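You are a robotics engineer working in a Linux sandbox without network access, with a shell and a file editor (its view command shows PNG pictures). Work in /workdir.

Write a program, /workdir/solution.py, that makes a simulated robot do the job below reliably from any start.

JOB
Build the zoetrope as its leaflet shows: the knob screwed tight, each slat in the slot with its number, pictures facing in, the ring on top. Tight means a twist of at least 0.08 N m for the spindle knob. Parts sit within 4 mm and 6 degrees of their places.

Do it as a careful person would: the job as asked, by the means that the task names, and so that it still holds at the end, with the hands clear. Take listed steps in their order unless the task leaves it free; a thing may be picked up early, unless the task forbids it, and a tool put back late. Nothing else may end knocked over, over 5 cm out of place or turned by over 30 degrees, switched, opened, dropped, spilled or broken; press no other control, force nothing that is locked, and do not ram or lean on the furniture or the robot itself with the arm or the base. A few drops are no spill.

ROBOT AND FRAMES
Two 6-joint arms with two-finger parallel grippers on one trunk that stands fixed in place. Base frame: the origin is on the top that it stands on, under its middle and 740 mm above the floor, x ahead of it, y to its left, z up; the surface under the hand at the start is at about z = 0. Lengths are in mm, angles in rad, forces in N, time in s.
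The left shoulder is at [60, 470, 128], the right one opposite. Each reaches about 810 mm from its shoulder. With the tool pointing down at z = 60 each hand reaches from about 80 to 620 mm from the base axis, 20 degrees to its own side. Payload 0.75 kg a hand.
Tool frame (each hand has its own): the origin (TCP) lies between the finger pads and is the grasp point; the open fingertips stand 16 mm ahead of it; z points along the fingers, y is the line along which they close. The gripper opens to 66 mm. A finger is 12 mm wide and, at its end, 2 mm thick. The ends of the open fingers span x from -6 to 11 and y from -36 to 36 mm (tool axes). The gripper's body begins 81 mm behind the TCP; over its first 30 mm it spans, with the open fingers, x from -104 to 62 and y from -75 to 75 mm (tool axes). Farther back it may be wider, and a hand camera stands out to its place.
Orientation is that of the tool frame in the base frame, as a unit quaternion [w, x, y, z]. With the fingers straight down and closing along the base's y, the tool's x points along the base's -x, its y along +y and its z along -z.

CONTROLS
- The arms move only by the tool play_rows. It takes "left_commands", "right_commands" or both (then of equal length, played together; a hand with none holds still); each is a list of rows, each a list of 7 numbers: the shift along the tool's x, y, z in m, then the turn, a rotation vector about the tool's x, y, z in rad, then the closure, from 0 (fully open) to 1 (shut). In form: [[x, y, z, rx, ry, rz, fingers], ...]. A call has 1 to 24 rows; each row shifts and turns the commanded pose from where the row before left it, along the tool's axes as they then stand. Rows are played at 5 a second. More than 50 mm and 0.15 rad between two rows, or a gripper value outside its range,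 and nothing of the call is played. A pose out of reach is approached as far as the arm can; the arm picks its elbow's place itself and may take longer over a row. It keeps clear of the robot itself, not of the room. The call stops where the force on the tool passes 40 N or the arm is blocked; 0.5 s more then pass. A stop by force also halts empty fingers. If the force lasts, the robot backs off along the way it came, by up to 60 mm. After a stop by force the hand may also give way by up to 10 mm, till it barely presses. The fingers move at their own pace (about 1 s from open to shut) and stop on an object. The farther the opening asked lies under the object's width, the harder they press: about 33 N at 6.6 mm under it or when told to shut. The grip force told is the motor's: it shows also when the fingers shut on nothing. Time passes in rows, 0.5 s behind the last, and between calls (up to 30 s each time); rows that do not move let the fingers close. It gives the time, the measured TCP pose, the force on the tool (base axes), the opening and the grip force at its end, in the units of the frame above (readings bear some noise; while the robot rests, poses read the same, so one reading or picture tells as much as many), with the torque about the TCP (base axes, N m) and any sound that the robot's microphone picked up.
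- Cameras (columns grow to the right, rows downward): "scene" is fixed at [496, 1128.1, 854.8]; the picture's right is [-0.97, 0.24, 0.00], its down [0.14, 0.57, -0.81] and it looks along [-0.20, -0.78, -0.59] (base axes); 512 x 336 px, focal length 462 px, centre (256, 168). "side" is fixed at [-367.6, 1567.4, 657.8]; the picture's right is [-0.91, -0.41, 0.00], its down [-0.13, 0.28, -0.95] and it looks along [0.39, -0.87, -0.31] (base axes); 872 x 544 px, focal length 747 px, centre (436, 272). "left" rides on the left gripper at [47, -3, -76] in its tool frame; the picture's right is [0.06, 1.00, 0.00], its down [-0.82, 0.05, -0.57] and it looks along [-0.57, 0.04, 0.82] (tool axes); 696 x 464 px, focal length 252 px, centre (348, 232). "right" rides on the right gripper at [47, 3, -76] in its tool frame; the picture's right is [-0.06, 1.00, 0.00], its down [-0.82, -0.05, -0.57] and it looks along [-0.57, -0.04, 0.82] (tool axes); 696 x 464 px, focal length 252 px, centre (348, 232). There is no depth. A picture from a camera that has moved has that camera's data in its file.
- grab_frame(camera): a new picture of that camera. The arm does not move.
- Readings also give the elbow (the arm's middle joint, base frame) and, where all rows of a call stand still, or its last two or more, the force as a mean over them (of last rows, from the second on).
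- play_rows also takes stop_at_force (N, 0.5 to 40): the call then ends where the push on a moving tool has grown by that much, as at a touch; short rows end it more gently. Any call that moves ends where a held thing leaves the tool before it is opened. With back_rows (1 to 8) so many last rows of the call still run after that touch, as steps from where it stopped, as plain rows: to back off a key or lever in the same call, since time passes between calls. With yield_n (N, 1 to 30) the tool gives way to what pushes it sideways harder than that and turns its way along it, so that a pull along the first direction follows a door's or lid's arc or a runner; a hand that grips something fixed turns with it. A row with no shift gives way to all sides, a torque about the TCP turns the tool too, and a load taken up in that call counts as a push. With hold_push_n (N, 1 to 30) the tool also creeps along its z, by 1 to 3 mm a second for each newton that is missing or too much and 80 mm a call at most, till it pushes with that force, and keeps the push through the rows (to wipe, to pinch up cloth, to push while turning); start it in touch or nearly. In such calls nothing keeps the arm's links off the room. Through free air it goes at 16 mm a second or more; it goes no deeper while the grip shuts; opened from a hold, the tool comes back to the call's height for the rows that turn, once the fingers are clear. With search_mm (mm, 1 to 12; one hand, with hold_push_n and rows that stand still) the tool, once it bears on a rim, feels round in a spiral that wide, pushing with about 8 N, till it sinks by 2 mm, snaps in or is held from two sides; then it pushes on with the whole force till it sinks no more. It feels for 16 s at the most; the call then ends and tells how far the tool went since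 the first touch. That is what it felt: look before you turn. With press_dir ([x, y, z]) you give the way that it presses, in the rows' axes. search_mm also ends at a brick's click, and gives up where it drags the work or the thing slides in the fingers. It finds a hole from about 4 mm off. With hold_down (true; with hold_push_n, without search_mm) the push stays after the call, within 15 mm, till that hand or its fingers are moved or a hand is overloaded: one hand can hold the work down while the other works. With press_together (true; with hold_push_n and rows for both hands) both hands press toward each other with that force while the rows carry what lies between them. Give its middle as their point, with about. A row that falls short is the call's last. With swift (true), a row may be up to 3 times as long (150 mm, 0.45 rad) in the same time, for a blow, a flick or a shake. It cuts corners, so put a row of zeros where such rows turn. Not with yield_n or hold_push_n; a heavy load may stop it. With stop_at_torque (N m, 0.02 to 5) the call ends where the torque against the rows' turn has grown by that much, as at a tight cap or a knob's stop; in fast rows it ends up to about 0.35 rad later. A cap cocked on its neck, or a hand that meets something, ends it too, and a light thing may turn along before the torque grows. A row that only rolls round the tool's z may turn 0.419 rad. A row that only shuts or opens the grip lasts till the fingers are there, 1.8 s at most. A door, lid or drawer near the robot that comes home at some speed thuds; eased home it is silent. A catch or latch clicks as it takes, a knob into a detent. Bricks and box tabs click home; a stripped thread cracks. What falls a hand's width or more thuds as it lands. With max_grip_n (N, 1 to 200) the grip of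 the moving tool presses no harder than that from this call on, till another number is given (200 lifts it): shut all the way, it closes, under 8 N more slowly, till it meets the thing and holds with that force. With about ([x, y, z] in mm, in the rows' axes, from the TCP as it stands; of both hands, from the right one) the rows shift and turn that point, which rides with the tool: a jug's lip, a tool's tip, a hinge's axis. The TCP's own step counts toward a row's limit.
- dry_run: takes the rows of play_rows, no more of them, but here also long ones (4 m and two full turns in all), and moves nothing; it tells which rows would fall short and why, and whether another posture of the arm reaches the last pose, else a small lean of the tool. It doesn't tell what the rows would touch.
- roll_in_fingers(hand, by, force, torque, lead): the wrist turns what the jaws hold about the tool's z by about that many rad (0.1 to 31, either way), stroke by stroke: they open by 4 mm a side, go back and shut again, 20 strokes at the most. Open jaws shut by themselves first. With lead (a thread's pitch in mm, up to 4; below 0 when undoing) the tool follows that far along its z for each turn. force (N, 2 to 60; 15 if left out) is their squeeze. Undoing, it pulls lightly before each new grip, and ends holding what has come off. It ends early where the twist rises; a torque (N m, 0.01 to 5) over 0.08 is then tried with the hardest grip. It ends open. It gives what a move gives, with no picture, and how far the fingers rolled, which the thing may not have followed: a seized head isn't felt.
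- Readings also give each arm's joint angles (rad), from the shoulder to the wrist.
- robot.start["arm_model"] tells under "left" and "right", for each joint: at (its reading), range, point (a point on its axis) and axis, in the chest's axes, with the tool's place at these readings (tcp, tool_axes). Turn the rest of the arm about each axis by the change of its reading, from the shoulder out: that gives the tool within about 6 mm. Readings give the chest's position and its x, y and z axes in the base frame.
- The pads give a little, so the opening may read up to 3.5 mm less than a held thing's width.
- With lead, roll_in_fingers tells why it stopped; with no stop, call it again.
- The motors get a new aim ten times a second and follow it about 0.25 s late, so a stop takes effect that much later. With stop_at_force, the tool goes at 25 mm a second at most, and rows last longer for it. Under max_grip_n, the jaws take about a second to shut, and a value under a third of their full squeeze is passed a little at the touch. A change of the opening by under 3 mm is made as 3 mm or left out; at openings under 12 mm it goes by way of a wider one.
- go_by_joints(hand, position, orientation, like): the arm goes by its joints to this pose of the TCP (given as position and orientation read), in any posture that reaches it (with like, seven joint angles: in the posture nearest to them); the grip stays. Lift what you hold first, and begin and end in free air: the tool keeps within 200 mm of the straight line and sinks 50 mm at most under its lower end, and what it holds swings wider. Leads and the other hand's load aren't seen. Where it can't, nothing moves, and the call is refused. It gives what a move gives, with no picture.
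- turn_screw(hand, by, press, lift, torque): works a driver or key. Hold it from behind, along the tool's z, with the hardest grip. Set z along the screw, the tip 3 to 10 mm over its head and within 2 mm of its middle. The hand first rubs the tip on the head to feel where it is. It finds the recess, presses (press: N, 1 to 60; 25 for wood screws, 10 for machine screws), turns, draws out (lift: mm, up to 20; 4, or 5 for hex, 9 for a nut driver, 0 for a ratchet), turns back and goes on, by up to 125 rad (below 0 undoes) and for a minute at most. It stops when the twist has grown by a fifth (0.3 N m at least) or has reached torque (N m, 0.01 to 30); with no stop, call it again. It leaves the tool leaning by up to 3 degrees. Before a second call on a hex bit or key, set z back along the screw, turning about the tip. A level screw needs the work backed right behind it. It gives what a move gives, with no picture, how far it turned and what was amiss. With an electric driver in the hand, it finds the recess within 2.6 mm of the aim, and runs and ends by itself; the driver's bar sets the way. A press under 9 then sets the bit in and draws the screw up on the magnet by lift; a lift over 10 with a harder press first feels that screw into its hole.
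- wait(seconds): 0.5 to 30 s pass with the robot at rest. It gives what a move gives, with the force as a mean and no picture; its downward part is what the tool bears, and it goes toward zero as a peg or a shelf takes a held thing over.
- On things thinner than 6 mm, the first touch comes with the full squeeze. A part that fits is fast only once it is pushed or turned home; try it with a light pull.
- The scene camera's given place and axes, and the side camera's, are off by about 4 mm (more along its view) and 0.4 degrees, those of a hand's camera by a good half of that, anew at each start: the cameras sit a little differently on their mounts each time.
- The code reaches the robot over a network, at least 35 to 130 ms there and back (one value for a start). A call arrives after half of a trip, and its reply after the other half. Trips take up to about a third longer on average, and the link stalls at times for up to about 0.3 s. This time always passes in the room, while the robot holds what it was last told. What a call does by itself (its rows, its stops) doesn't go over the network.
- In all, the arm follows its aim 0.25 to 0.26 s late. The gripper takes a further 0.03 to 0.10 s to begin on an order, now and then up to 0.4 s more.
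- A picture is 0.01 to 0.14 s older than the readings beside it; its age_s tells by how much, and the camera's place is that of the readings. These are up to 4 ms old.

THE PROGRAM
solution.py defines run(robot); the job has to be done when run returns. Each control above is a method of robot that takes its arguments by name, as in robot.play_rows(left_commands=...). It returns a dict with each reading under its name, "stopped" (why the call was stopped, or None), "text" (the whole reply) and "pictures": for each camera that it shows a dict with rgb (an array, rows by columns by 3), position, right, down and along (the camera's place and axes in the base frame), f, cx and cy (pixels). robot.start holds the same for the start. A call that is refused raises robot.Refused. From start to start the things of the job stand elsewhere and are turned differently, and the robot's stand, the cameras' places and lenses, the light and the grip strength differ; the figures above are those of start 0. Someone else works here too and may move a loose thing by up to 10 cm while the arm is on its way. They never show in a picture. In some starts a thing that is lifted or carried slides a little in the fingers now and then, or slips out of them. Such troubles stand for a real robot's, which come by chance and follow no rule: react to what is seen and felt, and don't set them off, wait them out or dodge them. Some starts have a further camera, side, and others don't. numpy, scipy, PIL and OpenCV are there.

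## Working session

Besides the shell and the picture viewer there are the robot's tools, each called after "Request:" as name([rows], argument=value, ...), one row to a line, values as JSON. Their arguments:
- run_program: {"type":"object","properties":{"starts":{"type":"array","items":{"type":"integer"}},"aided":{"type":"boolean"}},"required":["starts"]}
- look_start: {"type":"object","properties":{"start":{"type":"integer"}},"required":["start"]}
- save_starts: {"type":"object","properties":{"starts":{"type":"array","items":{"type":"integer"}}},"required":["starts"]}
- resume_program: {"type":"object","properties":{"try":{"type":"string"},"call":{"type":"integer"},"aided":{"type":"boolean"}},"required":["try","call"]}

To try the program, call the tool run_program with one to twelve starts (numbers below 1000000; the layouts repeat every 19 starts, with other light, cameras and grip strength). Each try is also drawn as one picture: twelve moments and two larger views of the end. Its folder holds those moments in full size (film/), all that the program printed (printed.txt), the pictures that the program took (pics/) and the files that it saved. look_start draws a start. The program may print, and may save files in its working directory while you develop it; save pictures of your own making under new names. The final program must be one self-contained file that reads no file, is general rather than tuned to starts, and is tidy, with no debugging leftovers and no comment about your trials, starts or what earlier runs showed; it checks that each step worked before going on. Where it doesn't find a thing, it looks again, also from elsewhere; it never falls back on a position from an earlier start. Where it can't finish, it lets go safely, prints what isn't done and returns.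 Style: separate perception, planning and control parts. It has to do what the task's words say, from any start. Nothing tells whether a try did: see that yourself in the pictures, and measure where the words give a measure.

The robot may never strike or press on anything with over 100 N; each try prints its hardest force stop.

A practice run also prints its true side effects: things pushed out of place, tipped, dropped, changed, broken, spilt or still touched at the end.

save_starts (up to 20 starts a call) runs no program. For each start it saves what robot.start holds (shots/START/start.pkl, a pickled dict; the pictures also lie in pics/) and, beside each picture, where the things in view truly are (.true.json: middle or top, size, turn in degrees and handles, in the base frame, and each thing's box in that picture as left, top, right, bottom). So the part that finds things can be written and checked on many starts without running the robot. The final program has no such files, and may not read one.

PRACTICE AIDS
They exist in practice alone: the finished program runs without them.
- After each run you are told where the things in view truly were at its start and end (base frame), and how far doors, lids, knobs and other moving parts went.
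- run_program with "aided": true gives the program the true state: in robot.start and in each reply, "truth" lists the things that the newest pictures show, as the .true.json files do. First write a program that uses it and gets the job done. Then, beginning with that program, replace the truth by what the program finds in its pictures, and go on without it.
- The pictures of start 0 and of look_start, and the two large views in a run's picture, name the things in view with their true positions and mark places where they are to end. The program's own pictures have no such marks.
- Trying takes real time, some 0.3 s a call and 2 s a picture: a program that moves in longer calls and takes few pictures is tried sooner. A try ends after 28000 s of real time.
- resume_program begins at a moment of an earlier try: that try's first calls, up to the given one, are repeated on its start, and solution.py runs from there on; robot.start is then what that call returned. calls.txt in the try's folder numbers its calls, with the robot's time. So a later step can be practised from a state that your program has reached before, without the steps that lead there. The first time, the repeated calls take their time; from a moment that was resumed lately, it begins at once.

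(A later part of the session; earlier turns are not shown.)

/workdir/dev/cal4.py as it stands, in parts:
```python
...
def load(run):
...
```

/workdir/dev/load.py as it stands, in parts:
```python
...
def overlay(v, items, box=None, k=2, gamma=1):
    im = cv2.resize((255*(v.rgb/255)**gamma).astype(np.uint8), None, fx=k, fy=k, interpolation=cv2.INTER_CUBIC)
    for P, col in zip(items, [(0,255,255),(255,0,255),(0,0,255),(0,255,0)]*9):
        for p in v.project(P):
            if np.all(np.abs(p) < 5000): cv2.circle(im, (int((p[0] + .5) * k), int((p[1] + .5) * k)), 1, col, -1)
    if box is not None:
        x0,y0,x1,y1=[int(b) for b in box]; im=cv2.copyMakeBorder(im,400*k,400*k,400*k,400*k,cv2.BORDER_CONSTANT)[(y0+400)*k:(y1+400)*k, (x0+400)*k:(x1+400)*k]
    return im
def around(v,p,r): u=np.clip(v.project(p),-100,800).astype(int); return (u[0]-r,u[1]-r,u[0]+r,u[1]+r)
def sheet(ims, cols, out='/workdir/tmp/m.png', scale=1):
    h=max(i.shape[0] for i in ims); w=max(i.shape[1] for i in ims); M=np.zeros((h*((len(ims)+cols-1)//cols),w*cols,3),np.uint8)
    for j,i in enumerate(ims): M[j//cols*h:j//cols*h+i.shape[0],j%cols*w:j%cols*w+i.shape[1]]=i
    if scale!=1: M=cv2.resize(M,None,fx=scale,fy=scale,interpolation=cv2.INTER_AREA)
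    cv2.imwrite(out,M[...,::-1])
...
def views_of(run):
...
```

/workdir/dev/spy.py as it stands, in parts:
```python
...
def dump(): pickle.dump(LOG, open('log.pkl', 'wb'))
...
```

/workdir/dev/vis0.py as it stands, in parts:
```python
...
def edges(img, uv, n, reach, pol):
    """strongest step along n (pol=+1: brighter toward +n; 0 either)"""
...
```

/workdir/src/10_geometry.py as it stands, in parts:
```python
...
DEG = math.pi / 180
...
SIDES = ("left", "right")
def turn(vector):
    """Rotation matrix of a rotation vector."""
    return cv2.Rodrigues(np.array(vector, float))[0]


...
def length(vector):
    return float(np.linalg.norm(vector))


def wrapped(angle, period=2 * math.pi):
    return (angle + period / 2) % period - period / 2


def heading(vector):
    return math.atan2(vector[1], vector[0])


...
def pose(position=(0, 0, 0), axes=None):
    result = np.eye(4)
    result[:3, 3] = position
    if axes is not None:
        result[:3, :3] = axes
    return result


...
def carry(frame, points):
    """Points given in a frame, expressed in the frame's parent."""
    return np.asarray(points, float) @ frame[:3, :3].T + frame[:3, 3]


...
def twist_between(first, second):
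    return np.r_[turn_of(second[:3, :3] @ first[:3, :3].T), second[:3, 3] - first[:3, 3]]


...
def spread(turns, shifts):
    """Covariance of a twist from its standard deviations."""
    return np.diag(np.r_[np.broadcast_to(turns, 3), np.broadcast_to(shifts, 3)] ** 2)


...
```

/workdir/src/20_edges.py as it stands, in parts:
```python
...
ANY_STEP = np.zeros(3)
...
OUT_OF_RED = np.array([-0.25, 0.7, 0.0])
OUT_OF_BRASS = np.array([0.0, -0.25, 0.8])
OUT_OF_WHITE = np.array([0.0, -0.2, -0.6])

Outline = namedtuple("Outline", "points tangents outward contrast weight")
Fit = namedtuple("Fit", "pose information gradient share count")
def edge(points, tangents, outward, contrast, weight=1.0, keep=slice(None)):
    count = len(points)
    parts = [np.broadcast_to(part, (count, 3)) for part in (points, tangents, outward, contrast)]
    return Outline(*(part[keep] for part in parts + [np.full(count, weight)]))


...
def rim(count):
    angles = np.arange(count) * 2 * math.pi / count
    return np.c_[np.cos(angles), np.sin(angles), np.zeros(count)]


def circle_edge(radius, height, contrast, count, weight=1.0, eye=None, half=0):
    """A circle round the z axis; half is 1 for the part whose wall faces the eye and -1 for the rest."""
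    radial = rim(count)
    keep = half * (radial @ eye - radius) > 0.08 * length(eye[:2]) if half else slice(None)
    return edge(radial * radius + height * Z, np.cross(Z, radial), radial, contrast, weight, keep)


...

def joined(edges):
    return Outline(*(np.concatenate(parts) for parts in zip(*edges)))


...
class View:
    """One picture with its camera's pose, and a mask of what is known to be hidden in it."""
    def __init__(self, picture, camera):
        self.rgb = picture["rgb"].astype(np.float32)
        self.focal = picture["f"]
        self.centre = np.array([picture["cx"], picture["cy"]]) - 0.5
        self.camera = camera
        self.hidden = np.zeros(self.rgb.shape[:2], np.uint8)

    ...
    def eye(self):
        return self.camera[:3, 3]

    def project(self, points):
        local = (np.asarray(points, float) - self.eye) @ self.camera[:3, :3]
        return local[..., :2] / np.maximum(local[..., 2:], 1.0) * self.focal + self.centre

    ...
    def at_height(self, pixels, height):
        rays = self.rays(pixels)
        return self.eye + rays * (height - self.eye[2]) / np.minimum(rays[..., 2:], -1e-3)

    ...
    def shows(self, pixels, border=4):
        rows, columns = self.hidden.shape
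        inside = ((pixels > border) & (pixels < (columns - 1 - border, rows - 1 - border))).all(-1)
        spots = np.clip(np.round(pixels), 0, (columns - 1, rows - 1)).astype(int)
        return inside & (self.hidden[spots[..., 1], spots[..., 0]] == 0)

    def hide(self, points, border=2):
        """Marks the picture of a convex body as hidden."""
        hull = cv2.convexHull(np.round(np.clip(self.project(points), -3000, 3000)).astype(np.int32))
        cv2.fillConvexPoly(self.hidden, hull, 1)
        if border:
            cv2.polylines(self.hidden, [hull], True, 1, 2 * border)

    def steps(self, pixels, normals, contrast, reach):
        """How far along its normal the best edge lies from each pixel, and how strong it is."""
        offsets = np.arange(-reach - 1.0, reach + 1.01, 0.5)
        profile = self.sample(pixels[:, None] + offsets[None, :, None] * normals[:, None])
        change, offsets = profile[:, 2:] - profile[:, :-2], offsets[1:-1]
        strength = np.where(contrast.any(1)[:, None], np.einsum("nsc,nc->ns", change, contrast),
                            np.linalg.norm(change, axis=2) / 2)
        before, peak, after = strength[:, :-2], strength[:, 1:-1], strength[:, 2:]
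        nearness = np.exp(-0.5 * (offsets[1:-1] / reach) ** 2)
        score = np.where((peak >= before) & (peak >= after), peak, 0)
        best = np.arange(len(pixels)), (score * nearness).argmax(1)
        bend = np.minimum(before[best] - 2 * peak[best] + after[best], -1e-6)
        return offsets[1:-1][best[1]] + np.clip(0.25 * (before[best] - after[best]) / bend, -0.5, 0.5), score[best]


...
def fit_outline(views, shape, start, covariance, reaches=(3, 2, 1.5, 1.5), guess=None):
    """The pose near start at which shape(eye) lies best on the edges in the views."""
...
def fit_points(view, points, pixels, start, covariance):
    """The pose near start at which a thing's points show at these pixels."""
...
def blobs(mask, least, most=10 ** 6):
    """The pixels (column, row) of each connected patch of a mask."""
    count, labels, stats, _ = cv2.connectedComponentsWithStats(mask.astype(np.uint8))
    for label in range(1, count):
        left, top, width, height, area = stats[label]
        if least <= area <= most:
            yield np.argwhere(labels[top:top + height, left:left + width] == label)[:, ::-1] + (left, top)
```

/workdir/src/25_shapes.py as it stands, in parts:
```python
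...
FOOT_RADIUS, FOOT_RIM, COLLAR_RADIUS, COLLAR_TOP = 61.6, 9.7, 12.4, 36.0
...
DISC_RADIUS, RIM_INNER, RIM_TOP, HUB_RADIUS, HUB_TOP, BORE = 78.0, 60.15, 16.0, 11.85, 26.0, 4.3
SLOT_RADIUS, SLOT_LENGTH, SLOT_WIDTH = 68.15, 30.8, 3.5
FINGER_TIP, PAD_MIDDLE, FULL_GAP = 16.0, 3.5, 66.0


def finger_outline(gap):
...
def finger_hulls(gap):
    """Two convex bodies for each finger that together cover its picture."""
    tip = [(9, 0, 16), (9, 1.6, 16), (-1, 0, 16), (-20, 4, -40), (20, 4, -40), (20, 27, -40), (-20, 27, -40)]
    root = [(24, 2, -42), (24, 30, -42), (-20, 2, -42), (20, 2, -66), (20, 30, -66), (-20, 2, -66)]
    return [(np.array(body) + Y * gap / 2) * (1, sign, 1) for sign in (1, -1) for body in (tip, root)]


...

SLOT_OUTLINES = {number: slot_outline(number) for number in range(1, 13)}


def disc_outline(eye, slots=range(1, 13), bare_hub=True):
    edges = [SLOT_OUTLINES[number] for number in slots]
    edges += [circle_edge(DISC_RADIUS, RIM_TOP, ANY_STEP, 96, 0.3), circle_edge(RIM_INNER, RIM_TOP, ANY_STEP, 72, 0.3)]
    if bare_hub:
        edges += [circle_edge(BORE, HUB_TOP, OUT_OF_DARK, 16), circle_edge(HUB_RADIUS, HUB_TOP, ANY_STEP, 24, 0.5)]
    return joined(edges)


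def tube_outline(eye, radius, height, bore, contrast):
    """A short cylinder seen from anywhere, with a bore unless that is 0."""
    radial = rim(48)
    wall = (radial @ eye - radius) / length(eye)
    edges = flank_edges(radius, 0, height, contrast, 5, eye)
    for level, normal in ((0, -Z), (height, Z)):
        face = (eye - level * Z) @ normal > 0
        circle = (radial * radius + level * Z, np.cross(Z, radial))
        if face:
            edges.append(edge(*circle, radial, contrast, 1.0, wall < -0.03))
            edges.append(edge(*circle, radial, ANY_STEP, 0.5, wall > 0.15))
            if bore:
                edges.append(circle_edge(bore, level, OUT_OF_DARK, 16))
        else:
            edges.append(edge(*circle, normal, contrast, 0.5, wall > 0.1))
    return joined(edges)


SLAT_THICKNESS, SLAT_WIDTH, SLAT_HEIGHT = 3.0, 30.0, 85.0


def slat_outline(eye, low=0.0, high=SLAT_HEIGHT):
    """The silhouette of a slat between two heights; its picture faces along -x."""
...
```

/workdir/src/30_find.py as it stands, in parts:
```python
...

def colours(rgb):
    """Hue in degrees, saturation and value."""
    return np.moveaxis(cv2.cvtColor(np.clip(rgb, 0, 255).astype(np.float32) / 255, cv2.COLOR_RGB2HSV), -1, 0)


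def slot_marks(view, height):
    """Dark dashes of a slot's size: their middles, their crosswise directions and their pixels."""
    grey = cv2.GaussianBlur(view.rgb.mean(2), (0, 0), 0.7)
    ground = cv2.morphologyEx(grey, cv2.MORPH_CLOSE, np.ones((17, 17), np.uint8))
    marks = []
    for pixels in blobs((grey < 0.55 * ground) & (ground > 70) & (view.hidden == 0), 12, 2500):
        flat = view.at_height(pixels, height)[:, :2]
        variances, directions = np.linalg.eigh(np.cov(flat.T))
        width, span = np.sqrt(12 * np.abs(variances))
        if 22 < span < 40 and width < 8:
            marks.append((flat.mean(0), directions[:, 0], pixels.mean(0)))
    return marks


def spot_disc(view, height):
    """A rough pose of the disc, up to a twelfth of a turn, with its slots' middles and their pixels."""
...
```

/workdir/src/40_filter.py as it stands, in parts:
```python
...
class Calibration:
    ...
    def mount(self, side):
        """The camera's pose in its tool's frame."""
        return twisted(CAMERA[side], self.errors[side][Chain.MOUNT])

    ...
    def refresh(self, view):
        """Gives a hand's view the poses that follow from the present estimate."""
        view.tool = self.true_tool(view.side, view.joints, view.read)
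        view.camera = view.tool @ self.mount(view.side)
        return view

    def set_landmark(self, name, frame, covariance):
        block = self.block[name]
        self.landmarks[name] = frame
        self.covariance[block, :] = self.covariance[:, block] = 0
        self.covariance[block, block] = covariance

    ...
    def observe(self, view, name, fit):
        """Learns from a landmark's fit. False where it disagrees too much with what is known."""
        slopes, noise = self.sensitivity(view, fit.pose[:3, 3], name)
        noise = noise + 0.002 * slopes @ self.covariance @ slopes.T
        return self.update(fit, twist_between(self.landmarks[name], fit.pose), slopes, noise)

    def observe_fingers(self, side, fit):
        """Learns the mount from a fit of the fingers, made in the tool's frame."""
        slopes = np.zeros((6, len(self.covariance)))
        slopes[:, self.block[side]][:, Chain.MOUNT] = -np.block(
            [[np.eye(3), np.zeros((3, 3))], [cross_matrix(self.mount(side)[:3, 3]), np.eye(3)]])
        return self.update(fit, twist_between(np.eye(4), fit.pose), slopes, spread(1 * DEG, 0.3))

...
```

View /workdir/tmp/m.png

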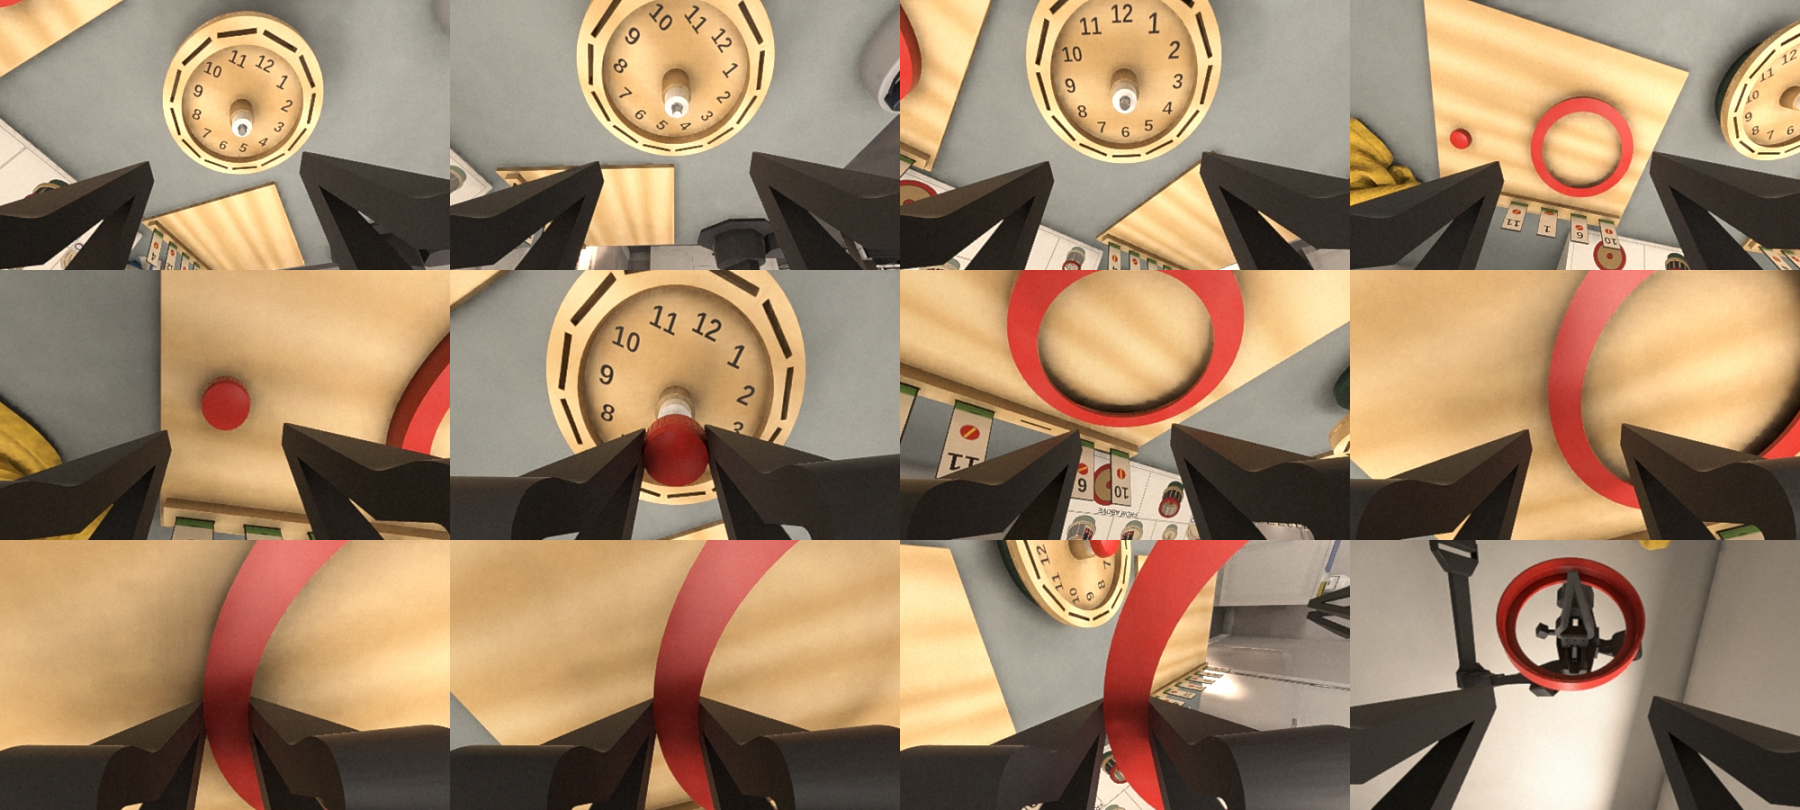

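```bash
cd /workdir && python - <<'E'
import re
p='src/25_shapes.py'; s=open(p).read()
s=s.replace('''FINGER_TIP, PAD_MIDDLE, FULL_GAP = 16.0, 3.5, 66.0
''','''SLAT_THICKNESS, SLAT_WIDTH, SLAT_HEIGHT, SLOT_DEPTH = 3.0, 30.0, 85.0, 11.5
RING_RADIUS, RING_INNER, RING_HEIGHT = 77.8, 60.9, 16.0
RACK_PITCH, RACK_BAR, BOARD_TOP = 54.0, 21.0, 9.0
BOARD_NEAR, BOARD_FAR, BOARD_HALF = -255.0, 25.0, 165.0     # from the middle of its row of slats
LEAFLET_HALF, LEAFLET_DEPTH, LEAFLET_HEIGHT = 210.0, 193.0, 265.0
FINGER_TIP, PAD_MIDDLE, FULL_GAP = 16.0, 3.5, 66.0
NUMBERS = range(1, 13)

Tube = namedtuple("Tube", "radius height bore tint contrast")
TUBES = {"bearing": Tube(13.0, 12.0, BORE, "brass", OUT_OF_BRASS),
         "spacer": Tube(9.5, 12.0, BORE, "white", OUT_OF_WHITE),
         "knob": Tube(13.7, 16.0, 0.0, "red", OUT_OF_RED)}
''')
s=s.replace('''SLAT_THICKNESS, SLAT_WIDTH, SLAT_HEIGHT = 3.0, 30.0, 85.0


def slat_outline''','''def ring_outline(eye):
    return joined([circle_edge(RING_RADIUS, RING_HEIGHT, OUT_OF_RED, 120, 1.0, eye, -1),
                   circle_edge(RING_RADIUS + 1, 0, OUT_OF_RED, 120, 0.3, eye, 1),
                   inside_out(circle_edge(RING_INNER, RING_HEIGHT, OUT_OF_RED, 96, 0.5))])


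def slat_outline''')
s=s.replace('for number in range(1, 13)}','for number in NUMBERS}').replace('slots=range(1, 13)','slots=NUMBERS')
s=s.replace('''def tube_outline(eye, radius, height, bore, contrast):
    """A short cylinder seen from anywhere, with a bore unless that is 0."""
    radial = rim(48)
''','''def tube_outline(eye, tube):
    """A short cylinder seen from anywhere, with a bore unless that is 0."""
    radius, height, bore, _, contrast = tube
    radial = rim(48)
''')
s=s.replace('''            edges.append(edge(*circle, radial, ANY_STEP, 0.5, wall > 0.15))
            if bore:
''','''            if bore:
                edges.append(edge(*circle, radial, ANY_STEP, 0.5, wall > 0.15))
''')
open(p,'w').write(s)
p='src/20_edges.py'; s=open(p).read()
s=s.replace('''def joined(edges):''','''def inside_out(outline):
    return outline._replace(outward=-outline.outward)


def joined(edges):''')
s=s.replace('''        self.rgb = picture["rgb"].astype(np.float32)
''','''        self.rgb = picture["rgb"].astype(np.float32)
        self.tints = {}
''')
s=s.replace('''    def steps(self,''','''    def tint(self, name):
        """How much each pixel is of this colour, from 0 to 1."""
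        if name not in self.tints:
            hsv = cv2.cvtColor(cv2.GaussianBlur(self.rgb, (0, 0), 0.7) / 255, cv2.COLOR_RGB2HSV)
            hsv[..., 0] = (hsv[..., 0] + 60) % 360 - 60
            self.tints[name] = np.prod([np.interp(hsv[..., i], knees, (0, 1, 1, 0))
                                        for i, knees in enumerate(TINTS[name])], 0).astype(np.float32)
        return self.tints[name]

    def steps(self,''')
s=s.replace('''Outline = namedtuple(''','''# For hue (degrees), saturation and value: where a colour begins, is full, is still full and ends.
ALL_HUES = (-62, -61, 301, 302)
TINTS = {"green": ((70, 90, 165, 185), (0.12, 0.24, 2, 3), (0.05, 0.12, 0.5, 0.65)),
         "red": ((-25, -12, 15, 23), (0.35, 0.5, 2, 3), (0.1, 0.2, 2, 3)),
         "brass": ((30, 37, 58, 70), (0.45, 0.65, 2, 3), (0.15, 0.3, 2, 3)),
         "white": (ALL_HUES, (-2, -1, 0.14, 0.26), (0.5, 0.85, 2, 3)),
         "dark": (ALL_HUES, (-2, -1, 2, 3), (-2, -1, 0.15, 0.6))}

Outline = namedtuple(''',1)
open(p,'w').write(s)
E
cat >> src/30_find.py <<'E'


def tint_at(view, tint, points):
    """The tint at some points, and whether they are in sight."""
    pixels = view.project(points)
    seen = view.shows(pixels, 1)
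    spots = np.round(pixels * seen[..., None]).astype(int)
    return view.tint(tint)[spots[..., 1], spots[..., 0]] * seen, seen


def mean_tint(views, tint, points, frames, unseen):
    """For each of a thing's possible frames, the mean tint at its points; near unseen where few are in sight."""
    world = (np.asarray(points) @ frames[:, :3, :3].swapaxes(1, 2) + frames[:, None, :3, 3]).astype(np.float32)
    values, seen = (np.sum(part, (0, 2)) for part in zip(*(tint_at(view, tint, world) for view in views)))
    doubt = 0.25 * len(points)
    return (values + doubt * unseen) / (seen + doubt)


def frames_round(frame, xs, ys, yaws=(0.0,)):
    """A grid of frames, shifted and turned level from one."""
    shifts = np.array([(x, y, 0) for x in xs for y in ys])
    frames = np.array([np.tile(pose(frame[:3, 3], turn(yaw * Z) @ frame[:3, :3]), (len(shifts), 1, 1)) for yaw in yaws])
    frames[..., :3, 3] += shifts
    return frames.reshape(-1, 4, 4)


def scan(views, tint, inside, outside, frames, step, yaw_step=0.0):
    """The frame, refined between the given ones, at which a tint best fills a thing and stops at its border."""
    for scale in (0.4, 0.15, 0):
        scores = mean_tint(views, tint, inside, frames, 0.0) - mean_tint(views, tint, outside, frames, 0.5)
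        best, steps = frames[scores.argmax()], scale * np.arange(-3, 4)
        frames = frames_round(best, step * steps, step * steps, np.unique(yaw_step * steps))
    return best, float(scores.max())


def table_grid(height, step):
    return frames_round(pose(height * Z), np.arange(0, 720, step), np.arange(-620, 620, step))


def spot_foot(views):
    inside = np.r_[rim(12) * 50, rim(6) * 30] + FOOT_RIM * Z
    frame, score = scan(views, "green", inside, rim(16) * 78, table_grid(0, 14), 14)
    return frame if score > 0.3 else None


def spot_ring(views):
    outside = np.r_[rim(12) * 98, rim(8) * 42] + RING_HEIGHT / 2 * Z
    frame, score = scan(views, "red", rim(24) * 69 + RING_HEIGHT * Z, outside, table_grid(BOARD_TOP, 10), 10)
    return frame if score > 0.45 else None


RACK_PLACES = [pose((0, (i - 2.5) * RACK_PITCH, BOARD_TOP)) for i in range(6)]


def spot_rack(views, sign):
    """The frame of a row of slats to the left (sign 1) or right, by the green stripes at their feet."""
    def points(offsets):
        return np.concatenate([carry(place, offsets) for place in RACK_PLACES])

    frames = frames_round(pose(), np.arange(300, 620, 4), sign * np.arange(120, 480, 9), np.arange(-12, 13, 2) * DEG)
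    frame, score = scan(views, "green", points([(-1.5, -9, 16), (-1.5, 9, 16)]),
                        points([(-1.5, -9, 30), (-1.5, 9, 30), (-1.5, 0, 2), (-1.5, 27, 8)]), frames, 6, 2 * DEG)
    return frame if score > 0.2 else None


def leaflet_points(across, up):
    """Points of the leaflet's front, in a frame at the middle of its lower edge; up runs from 0 to 1."""
    return np.array([(rise * LEAFLET_DEPTH / 2, y, rise * LEAFLET_HEIGHT) for y in across for rise in up])


def spot_leaflet(views):
    def border(inset):
        half = LEAFLET_HALF - inset
        return np.r_[leaflet_points(np.linspace(-190, 190, 12), [inset / LEAFLET_HEIGHT]),
                     leaflet_points((-half, half), np.linspace(0.05, 0.9, 7))]

    frames = frames_round(pose(), np.arange(380, 700, 10), np.arange(-200, 200, 10), np.arange(-12, 13, 4) * DEG)
    frame, score = scan(views, "white", border(9), border(-9) * (1, 1, 1), frames, 10, 4 * DEG)
    return frame if score > 0.2 else None
E
cat > dev/srv.py <<'E'
exec(open('/workdir/dev/load.py').read())
import json, time
RUNS=[19,21,22,24,26,27,28,30,32,34,36,37]
def truth(s):
    T={}; S=[]
    for f in glob.glob(f'/workdir/shots/{s%19}/pics/*.true.json'):
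        for t in json.load(open(f))['things']:
            T[t['name'].split()[-1]]=t
            if 'slat' in t['name']: S.append(tuple(t['centre']))
    return T,sorted(set(S))
def calibrated(s, log=False):
    st,C,V=views_of(f'014_start{s}')
    for side in SIDES:
        C.observe_fingers(side,fit_outline([View(st['pictures'][side],C.mount(side))],lambda e:finger_outline(66),np.eye(4),spread(.3*DEG,2.5),(10,6,3,2,1.5)))
    for v in V:
        C.refresh(v); v.hidden[:]=0
        for hull in finger_hulls(v.gap): v.hide(carry(v.tool,hull))
    T,_=truth(s); t=T['disc']
    for v in V[6:]:
        C.refresh(v); sp=spot_disc(v,9)
        if sp is None: continue
        R,p,px=sp
        if 'disc' not in C.landmarks: C.set_landmark('disc',R,spread((5*DEG,5*DEG,10*DEG),(40,40,3)))
        D=C.landmarks['disc']; cov=C.doubt(v,D[:3,3],'disc'); k=round(wrapped(heading(D[:3,0])-heading(R[:3,0]))/(30*DEG))
        f=fit_outline([v],disc_outline,D,cov,guess=fit_points(v,p@turn(k*30*DEG*Z),px,D,cov)); ok=C.observe(v,'disc',f)
        if log: print('disc',round(f.share,2),ok,round(C.misfit))
    for v in V[6:]+V[:6]:
        C.refresh(v); F=spot_foot([v])
        if F is None: continue
        if 'foot' not in C.landmarks: C.set_landmark('foot',F,spread(.01*DEG,(40,40,.1)))
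        D=C.landmarks['foot']; cov=C.doubt(v,D[:3,3],'foot'); c=np.array([[0,0,FOOT_RIM]])
        f=fit_outline([v],foot_outline,D,cov,(10,6,4,2,1.5),guess=fit_points(v,c,v.project(carry(F,c)),D,cov))
        ok=f.share>.5 and f.count>50 and C.observe(v,'foot',f)
        if log: print('foot',v.side,F[:2,3],round(f.share,2),f.count,ok,round(C.misfit))
    for v in V: C.refresh(v)
    return C,V
E
cat > tmp/a.py <<'E'
exec(open('dev/srv.py').read())
for s in RUNS:
    t0=time.time(); C,V=calibrated(s, s<22); T,S=truth(s); t1=time.time()
    print(s,{k:(C.landmarks[k][:3,3]-np.array(T[k]['centre'])+Z*T[k]['size'][2]/2).round(1).tolist() for k in C.landmarks},round(t1-t0,1))
    pickle.dump((C,V),open(f'tmp/srv{s}.pkl','wb'))
E
python tmp/a.py
```

```text
disc 0.62 True 5
disc 0.36 True 9
foot left [262.5  25.4] 0.88 141 True 40
foot left [280.   42.9] 0.77 125 True 18
foot left [261.1  89.8] 0.82 98 True 52
foot left [694.4 -42.5] 0.0 0 False 52
foot right [224.7  12.8] 0.97 158 True 3
foot right [243.6  46.4] 0.92 150 True 2
foot right [249.9  30.3] 1.0 43 False 2
19 {'disc': [10.2, 5.0, -9.0], 'foot': [9.9, 1.5, 0.5]} 0.7
disc 0.98 True 2
disc 0.98 True 3
foot left [324.1  32.4] 0.9 138 True 1
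foot left [329.7  27.5] 0.87 141 True 1
foot left [316.4  29.6] 0.94 149 True 2
foot left [335.3  33.1] 0.93 52 True 1
foot left [335.3  33.8] 1.0 44 False 1
foot right [334.6  57.6] 0.9 141 True 2
foot right [339.5  27.5] 0.94 152 True 2
foot right [326.2  43.6] 0.94 118 True 3
foot right [332.5  40.1] 0.96 122 True 2
foot right [331.1  30.3] 1.0 51 True 1
21 {'disc': [2.2, -0.6, 0.2], 'foot': [2.9, -1.2, 0.5]} 0.8
22 {'disc': [4.6, 2.4, 1.2], 'foot': [6.8, 3.9, 0.5]} 0.7
24 {'disc': [1.2, -1.0, -0.1], 'foot': [4.4, -2.1, 0.5]} 0.6
26 {'disc': [-1.9, 2.3, -0.1], 'foot': [2.4, -0.3, 0.5]} 0.7
27 {'disc': [6.1, 0.9, 0.4], 'foot': [7.5, -0.5, 0.5]} 0.6
28 {'disc': [0.9, 7.6, -0.1], 'foot': [6.8, 7.0, 0.5]} 0.6
30 {'disc': [3.9, 1.8, -0.1], 'foot': [5.5, 1.1, 0.5]} 0.7
32 {'disc': [1.6, 1.9, 0.1], 'foot': [3.7, 2.3, 0.5]} 0.7
34 {'disc': [5.3, 1.0, 0.5], 'foot': [9.7, -0.7, 0.5]} 0.7
36 {'disc': [-0.4, -1.2, 0.4], 'foot': [0.8, -2.1, 0.5]} 0.6
37 {'disc': [2.0, 5.1, 0.9], 'foot': [10.2, 5.2, 0.5]} 0.7
```

```bash
cd /workdir && cat > tmp/a.py <<'E'
exec(open('dev/srv.py').read())
st,C,V=views_of('014_start19'); ims=[]
for v in V[6:9]:
    sp=spot_disc(v,9)
    if sp is None: continue
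    R,p,px=sp; cov=spread(6*DEG,(40,40,20)); g=fit_points(v,p,px,R,cov); print(len(p),twist_between(R,g),np.abs(v.project(carry(g,p))-px).max(1))
    f=fit_outline([v],disc_outline,R,cov,guess=g); print(f.share,twist_between(g,f.pose))
    ims.append(overlay(v,[pts(disc_outline,f.pose,v)],around(v,g[:3,3],90),4))
sheet(ims,2)
E
python tmp/a.py
```

```text
5 [  0.2    0.18  -0.06  -8.01   1.53 -20.5 ] [0.47 0.65 2.15 0.88 2.31]
0.54 [-0.01  0.01  0.04  2.16  0.64  6.62]
8 [-0.01 -0.11  0.02  1.89  6.51  8.73] [0.14 0.25 0.21 0.07 0.38 0.22 0.37 0.05]
0.9854014598540146 [-0.02 -0.01  0.    0.19 -2.24 -3.96]
```

View /workdir/tmp/m.png

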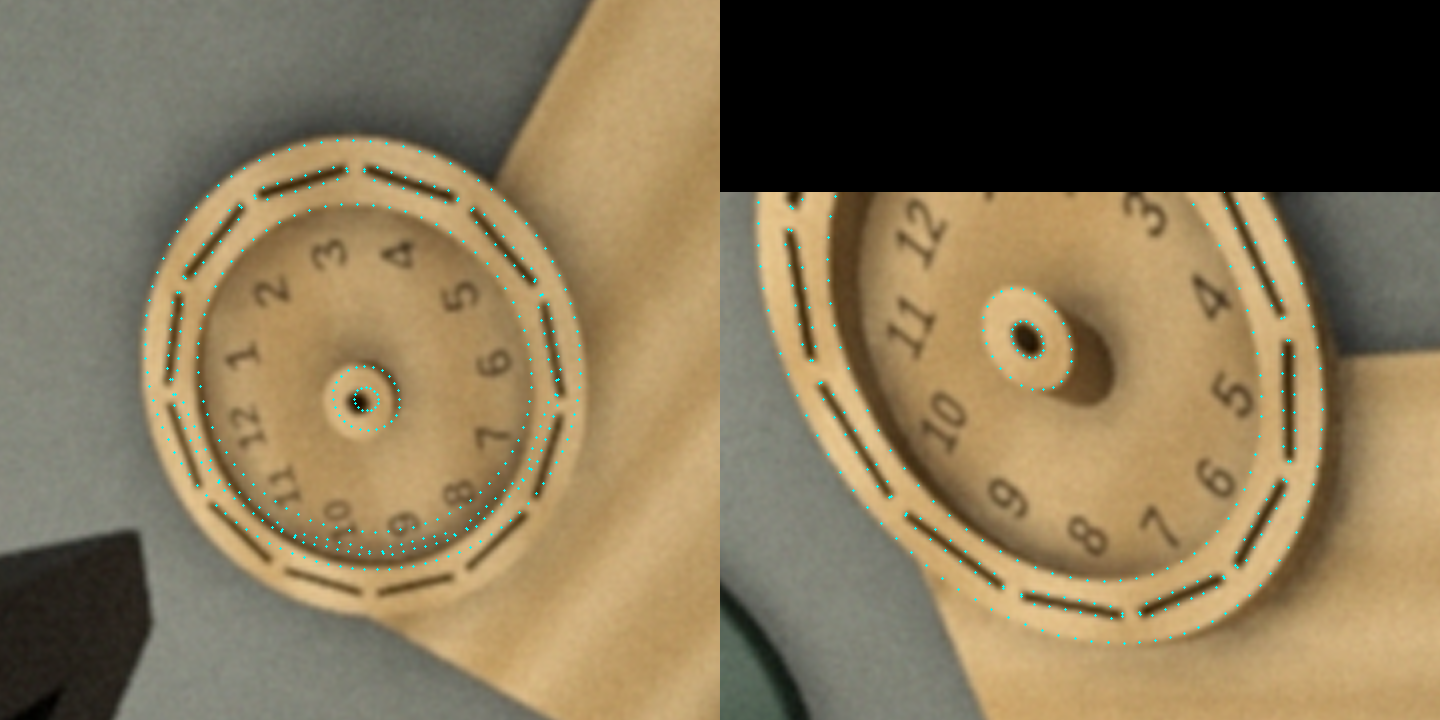

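```bash
cd /workdir && python - <<'E'
p='src/30_find.py'; s=open(p).read()
s=s.replace('''def colours(rgb):
    """Hue in degrees, saturation and value."""
    return np.moveaxis(cv2.cvtColor(np.clip(rgb, 0, 255).astype(np.float32) / 255, cv2.COLOR_RGB2HSV), -1, 0)


''','')
s=s.replace('''    for pixels in blobs((grey < 0.55 * ground) & (ground > 70) & (view.hidden == 0), 12, 2500):
        flat = view.at_height(pixels, height)[:, :2]
        variances, directions = np.linalg.eigh(np.cov(flat.T))
        width, span = np.sqrt(12 * np.abs(variances))
        if 22 < span < 40 and width < 8:
            marks.append((flat.mean(0), directions[:, 0], pixels.mean(0)))
''','''    for darkness in (0.5, 0.62, 0.75):
        for pixels in blobs((grey < darkness * ground) & (ground > 70) & (view.hidden == 0), 12, 2500):
            flat = view.at_height(pixels, height)[:, :2]
            variances, directions = np.linalg.eigh(np.cov(flat.T))
            width, span = np.sqrt(12 * np.abs(variances))
            if 22 < span < 40 and width < 8 and all(length(flat.mean(0) - mark[0]) > 6 for mark in marks):
                marks.append((flat.mean(0), directions[:, 0], pixels.mean(0)))
''')
open(p,'w').write(s)
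p='dev/srv.py'; s=open(p).read()
s=s.replace("ok=C.observe(v,'disc',f)","ok=f.share>.8 and C.observe(v,'disc',f)")
open(p,'w').write(s)
E
cat > tmp/a.py <<'E'
exec(open('dev/srv.py').read())
for s in RUNS:
    C,V=calibrated(s, s<20); T,S=truth(s)
    pickle.dump((C,V),open(f'tmp/srv{s}.pkl','wb'))
ims=[]
_scan=scan
def scan(*a,**k):
    r=_scan(*a,**k); SC.append(round(r[1],2)); return r
for s in RUNS:
    C,V=pickle.load(open(f'tmp/srv{s}.pkl','rb')); T,S=truth(s); SC=[]; t0=time.time()
    Rr=spot_rack(V[:6],-1); Rl=spot_rack(V[6:],1); G=spot_ring(V[:6]); Lf=spot_leaflet(V)
    S=np.array(S); f=lambda F: None if F is None else (F[:2,3].round().tolist(),round(heading(F[:3,0])/DEG,1))
    print(s,SC,f(Rl),S[S[:,1]>0][:,:2].mean(0),f(Rr),f(G),f(Lf),round(time.time()-t0,1))
    for v in (V[3],V[9]):
        ims.append(overlay(v,[np.concatenate([pts(slat_outline,R@P,v) for R in (Rr,Rl) if R is not None for P in RACK_PLACES])]+([] if Lf is None else [carry(Lf,np.r_[leaflet_points(np.linspace(-210,210,40),[0,1]),leaflet_points([-210,210],np.linspace(0,1,30))])])+([] if G is None else [pts(ring_outline,G,v)]),(0,0,696,330),1))
sheet(ims,4,scale=.7)
E
python tmp/a.py
```

```text
disc 0.98 True 1
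disc 0.99 True 3
foot left [243.6  52.7] 0.93 148 True 1
foot left [239.4  44.3] 0.82 134 True 3
foot left [236.6  44.3] 0.88 107 True 0
foot left [737.1  75.8] 0.0 0 False 0
foot left [719.6 -62.8] 0.0 0 False 0
foot right [224.7  12.8] 0.97 158 True 2
foot right [237.3  48.5] 0.93 151 True 3
foot right [245.7  32.4] 1.0 43 False 3
19 [0.31, 0.09, 0.88, 0.21] None [411. 339.] ([408.0, -350.0], 1.5) ([253.0, -138.0], 0.0) ([464.0, 40.0], 0.6) 2.6
21 [0.22, 0.27, 0.86, 0.29] ([485.0, 402.0], 5.2) [486.67 345.83] ([499.0, -286.0], 0.0) ([266.0, -230.0], 0.0) ([554.0, 20.0], -1.0) 2.5
22 [0.08, 0.25, 0.86, 0.27] ([413.0, 400.0], 0.8) [411. 339.] None ([299.0, -218.0], 0.0) ([464.0, 32.0], 1.6) 2.8
24 [0.07, 0.13, 0.84, 0.31] None [461. 389.] None ([206.0, -244.0], 0.0) ([512.0, 88.0], 0.0) 2.9Traceback (most recent call last):
  File "/workdir/tmp/a.py", line 15, in <module>
    ims.append(overlay(v,[np.concatenate([pts(slat_outline,R@P,v) for R in (Rr,Rl) if R is not None for P in RACK_PLACES])]+([] if Lf is None else [carry(Lf,np.r_[leaflet_points(np.linspace(-210,210,40),[0,1]),leaflet_points([-210,210],np.linspace(0,1,30))])])+([] if G is None else [pts(ring_outline,G,v)]),(0,0,696,330),1))
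                          ~~~~~~~~~~~~~~^^^^^^^^^^^^^^^^^^^^^^^^^^^^^^^^^^^^^^^^^^^^^^^^^^^^^^^^^^^^^^^^^^^^^^^^^^^^^^^^^^
ValueError: need at least one array to concatenate
```

View /workdir/tmp/m.png

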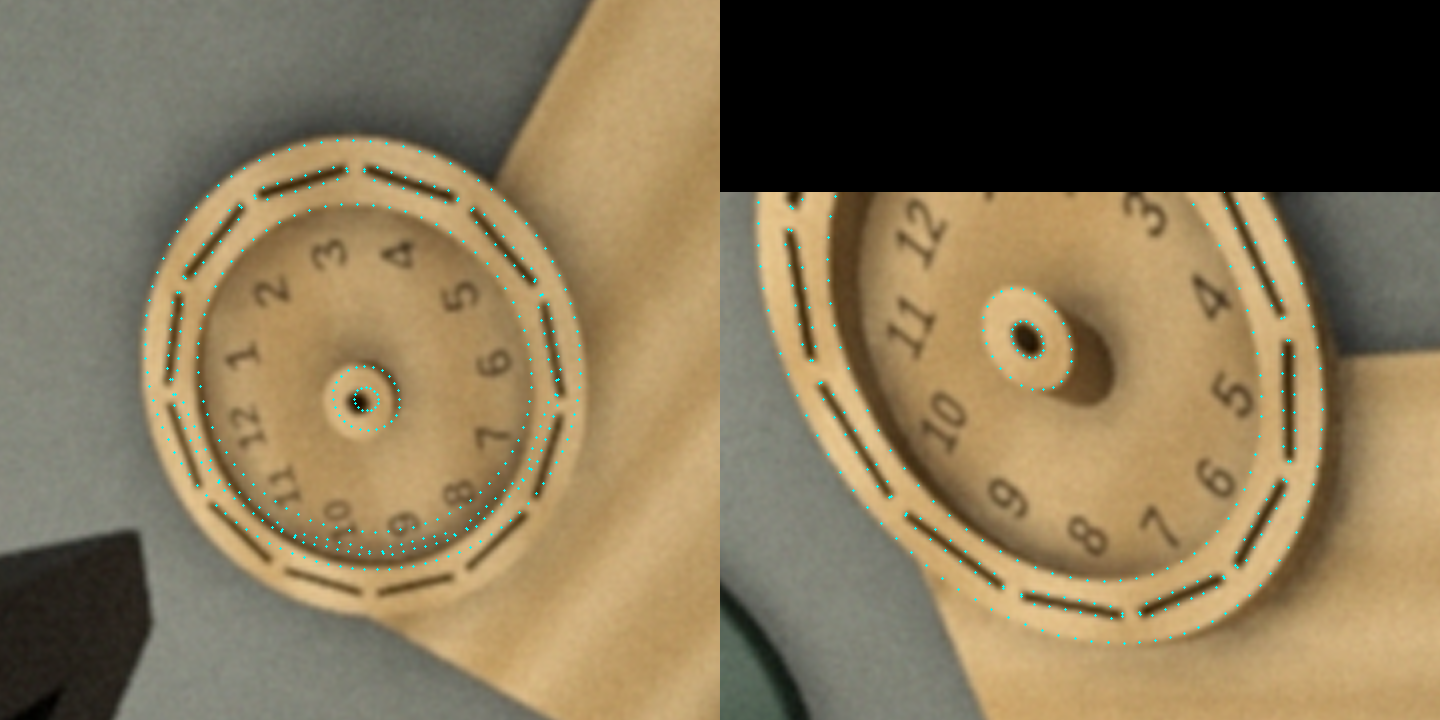

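```bash
cd /workdir && python - <<'E'
p='src/30_find.py'; s=open(p).read()
a=s.index('RACK_PLACES ='); b=s.index('def leaflet_points')
s=s[:a]+'''def spot_board(views, sign):
    """The frame of the board to the left (sign 1) or right, at the middle of its row of slats."""
    def border(inset):
        half, near = BOARD_HALF - inset, BOARD_NEAR + inset
        return np.array([(near, y, BOARD_TOP) for y in np.linspace(-150, 150, 10)]
                        + [(x, y, BOARD_TOP) for x in np.linspace(-240, 0, 8) for y in (-half, half)])

    frames = frames_round(pose(), np.arange(300, 620, 10), sign * np.arange(120, 480, 10), np.arange(-16, 17, 4) * DEG)
    frame, score = scan(views, "wood", np.r_[border(5), border(14)], np.r_[border(-5), border(-14)], frames, 10, 4 * DEG)
    return frame if score > 0.35 else None


'''+s[b:]
s=s.replace('border(-9) * (1, 1, 1)','border(-9)')
open(p,'w').write(s)
p='src/20_edges.py'; s=open(p).read()
s=s.replace('''         "white":''','''         "wood": ((15, 25, 62, 75), (0.12, 0.24, 0.6, 0.7), (0.3, 0.45, 2, 3)),
         "white":''')
open(p,'w').write(s)
p='src/25_shapes.py'; s=open(p).read()
s=s.replace('''NUMBERS = range(1, 13)
''','''NUMBERS = range(1, 13)
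RACK_PLACES = [pose((0, (i - 2.5) * RACK_PITCH, BOARD_TOP)) for i in range(6)]
''')
open(p,'w').write(s)
E
cat > tmp/a.py <<'E'
exec(open('dev/srv.py').read())
ims=[]
_scan=scan
def scan(*a,**k):
    r=_scan(*a,**k); SC.append(round(r[1],2)); return r
for s in RUNS:
    C,V=pickle.load(open(f'tmp/srv{s}.pkl','rb')); T,S=truth(s); SC=[]; t0=time.time()
    for v in V: v.tints={}
    Rr=spot_board(V[:6],-1); Rl=spot_board(V[6:],1); G=spot_ring(V[:6]); Lf=spot_leaflet(V)
    S=np.array(S); f=lambda F: None if F is None else (F[:2,3].round().tolist(),round(heading(F[:3,0])/DEG,1))
    print(s,SC,f(Rl),S[S[:,1]>0][:,:2].mean(0),f(Rr),f(G),f(Lf),round(time.time()-t0,1))
    for v in (V[3],V[9]):
        ims.append(overlay(v,[np.concatenate([pts(slat_outline,R@P,v)[::3] for R in (Rr,Rl) if R is not None for P in RACK_PLACES])]+([] if Lf is None else [carry(Lf,np.r_[leaflet_points(np.linspace(-210,210,40),[0,1]),leaflet_points([-210,210],np.linspace(0,1,30))])])+([] if G is None else [pts(ring_outline,G,v)]),(0,0,696,330),1))
sheet(ims[:12],3,scale=.9)
E
python tmp/a.py
```

```text
19 [0.77, 0.64, 0.88, 0.21] ([416.0, 344.0], 1.0) [411. 339.] ([404.0, -240.0], 1.8) ([253.0, -138.0], 0.0) ([464.0, 40.0], 0.6) 2.8
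21 [0.81, 0.68, 0.86, 0.29] ([490.0, 346.0], 5.4) [486.67 345.83] ([496.0, -282.0], 1.2) ([266.0, -230.0], 0.0) ([554.0, 20.0], -1.0) 2.4
22 [0.84, 0.68, 0.86, 0.27] ([411.0, 344.0], 0.0) [411. 339.] ([404.0, -274.0], 3.8) ([299.0, -218.0], 0.0) ([464.0, 32.0], 1.6) 2.4
24 [0.78, 0.82, 0.84, 0.31] ([463.0, 388.0], 0.0) [461. 389.] ([434.0, -224.0], 1.6) ([206.0, -244.0], 0.0) ([512.0, 88.0], 0.0) 2.3
26 [0.84, 0.87, 0.85, 0.42] ([476.0, 342.0], 1.0) [479.   339.67] ([512.0, -268.0], 1.2) ([317.0, -251.0], 0.0) ([562.0, 42.0], 0.4) 2.1
27 [0.68, 0.81, 0.88, 0.48] ([403.0, 316.0], -1.2) [396.83 316.  ] ([406.0, -284.0], 0.6) ([280.0, -176.0], 0.0) ([462.0, 34.0], 0.6) 2.0
28 [0.74, 0.75, 0.88, 0.47] ([508.0, 350.0], 1.0) [511. 339.] ([504.0, -252.0], 4.0) ([322.0, -162.0], 0.0) ([566.0, 52.0], -0.6) 2.0
30 [0.72, 0.83, 0.79, 0.25] ([416.0, 340.0], 0.6) [411. 339.] ([382.0, -284.0], -4.6) ([210.0, -242.0], 0.0) ([464.0, 44.0], 0.0) 1.8
32 [0.68, 0.82, 0.89, 0.56] ([428.0, 398.0], 1.8) [431.5 395. ] ([447.0, -200.0], -1.2) ([272.0, -116.0], 0.0) ([512.0, 94.0], 0.6) 1.8
34 [0.79, 0.73, 0.87, 0.38] ([486.0, 328.0], -5.6) [477.  325.5] ([511.0, -277.0], -1.2) ([336.0, -217.0], 0.0) ([568.0, 42.0], 0.6) 1.8
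36 [0.78, 0.68, 0.88, 0.54] ([512.0, 338.0], 0.0) [511. 339.] ([499.0, -278.0], -3.4) ([286.0, -192.0], 0.0) ([560.0, 36.0], 0.0) 1.9
37 [0.81, 0.4, 0.87, 0.31] ([508.0, 352.0], 0.4) [505.83 344.  ] ([492.0, -256.0], -1.4) ([257.0, -184.0], 0.0) ([568.0, 34.0], -1.0) 1.8
```

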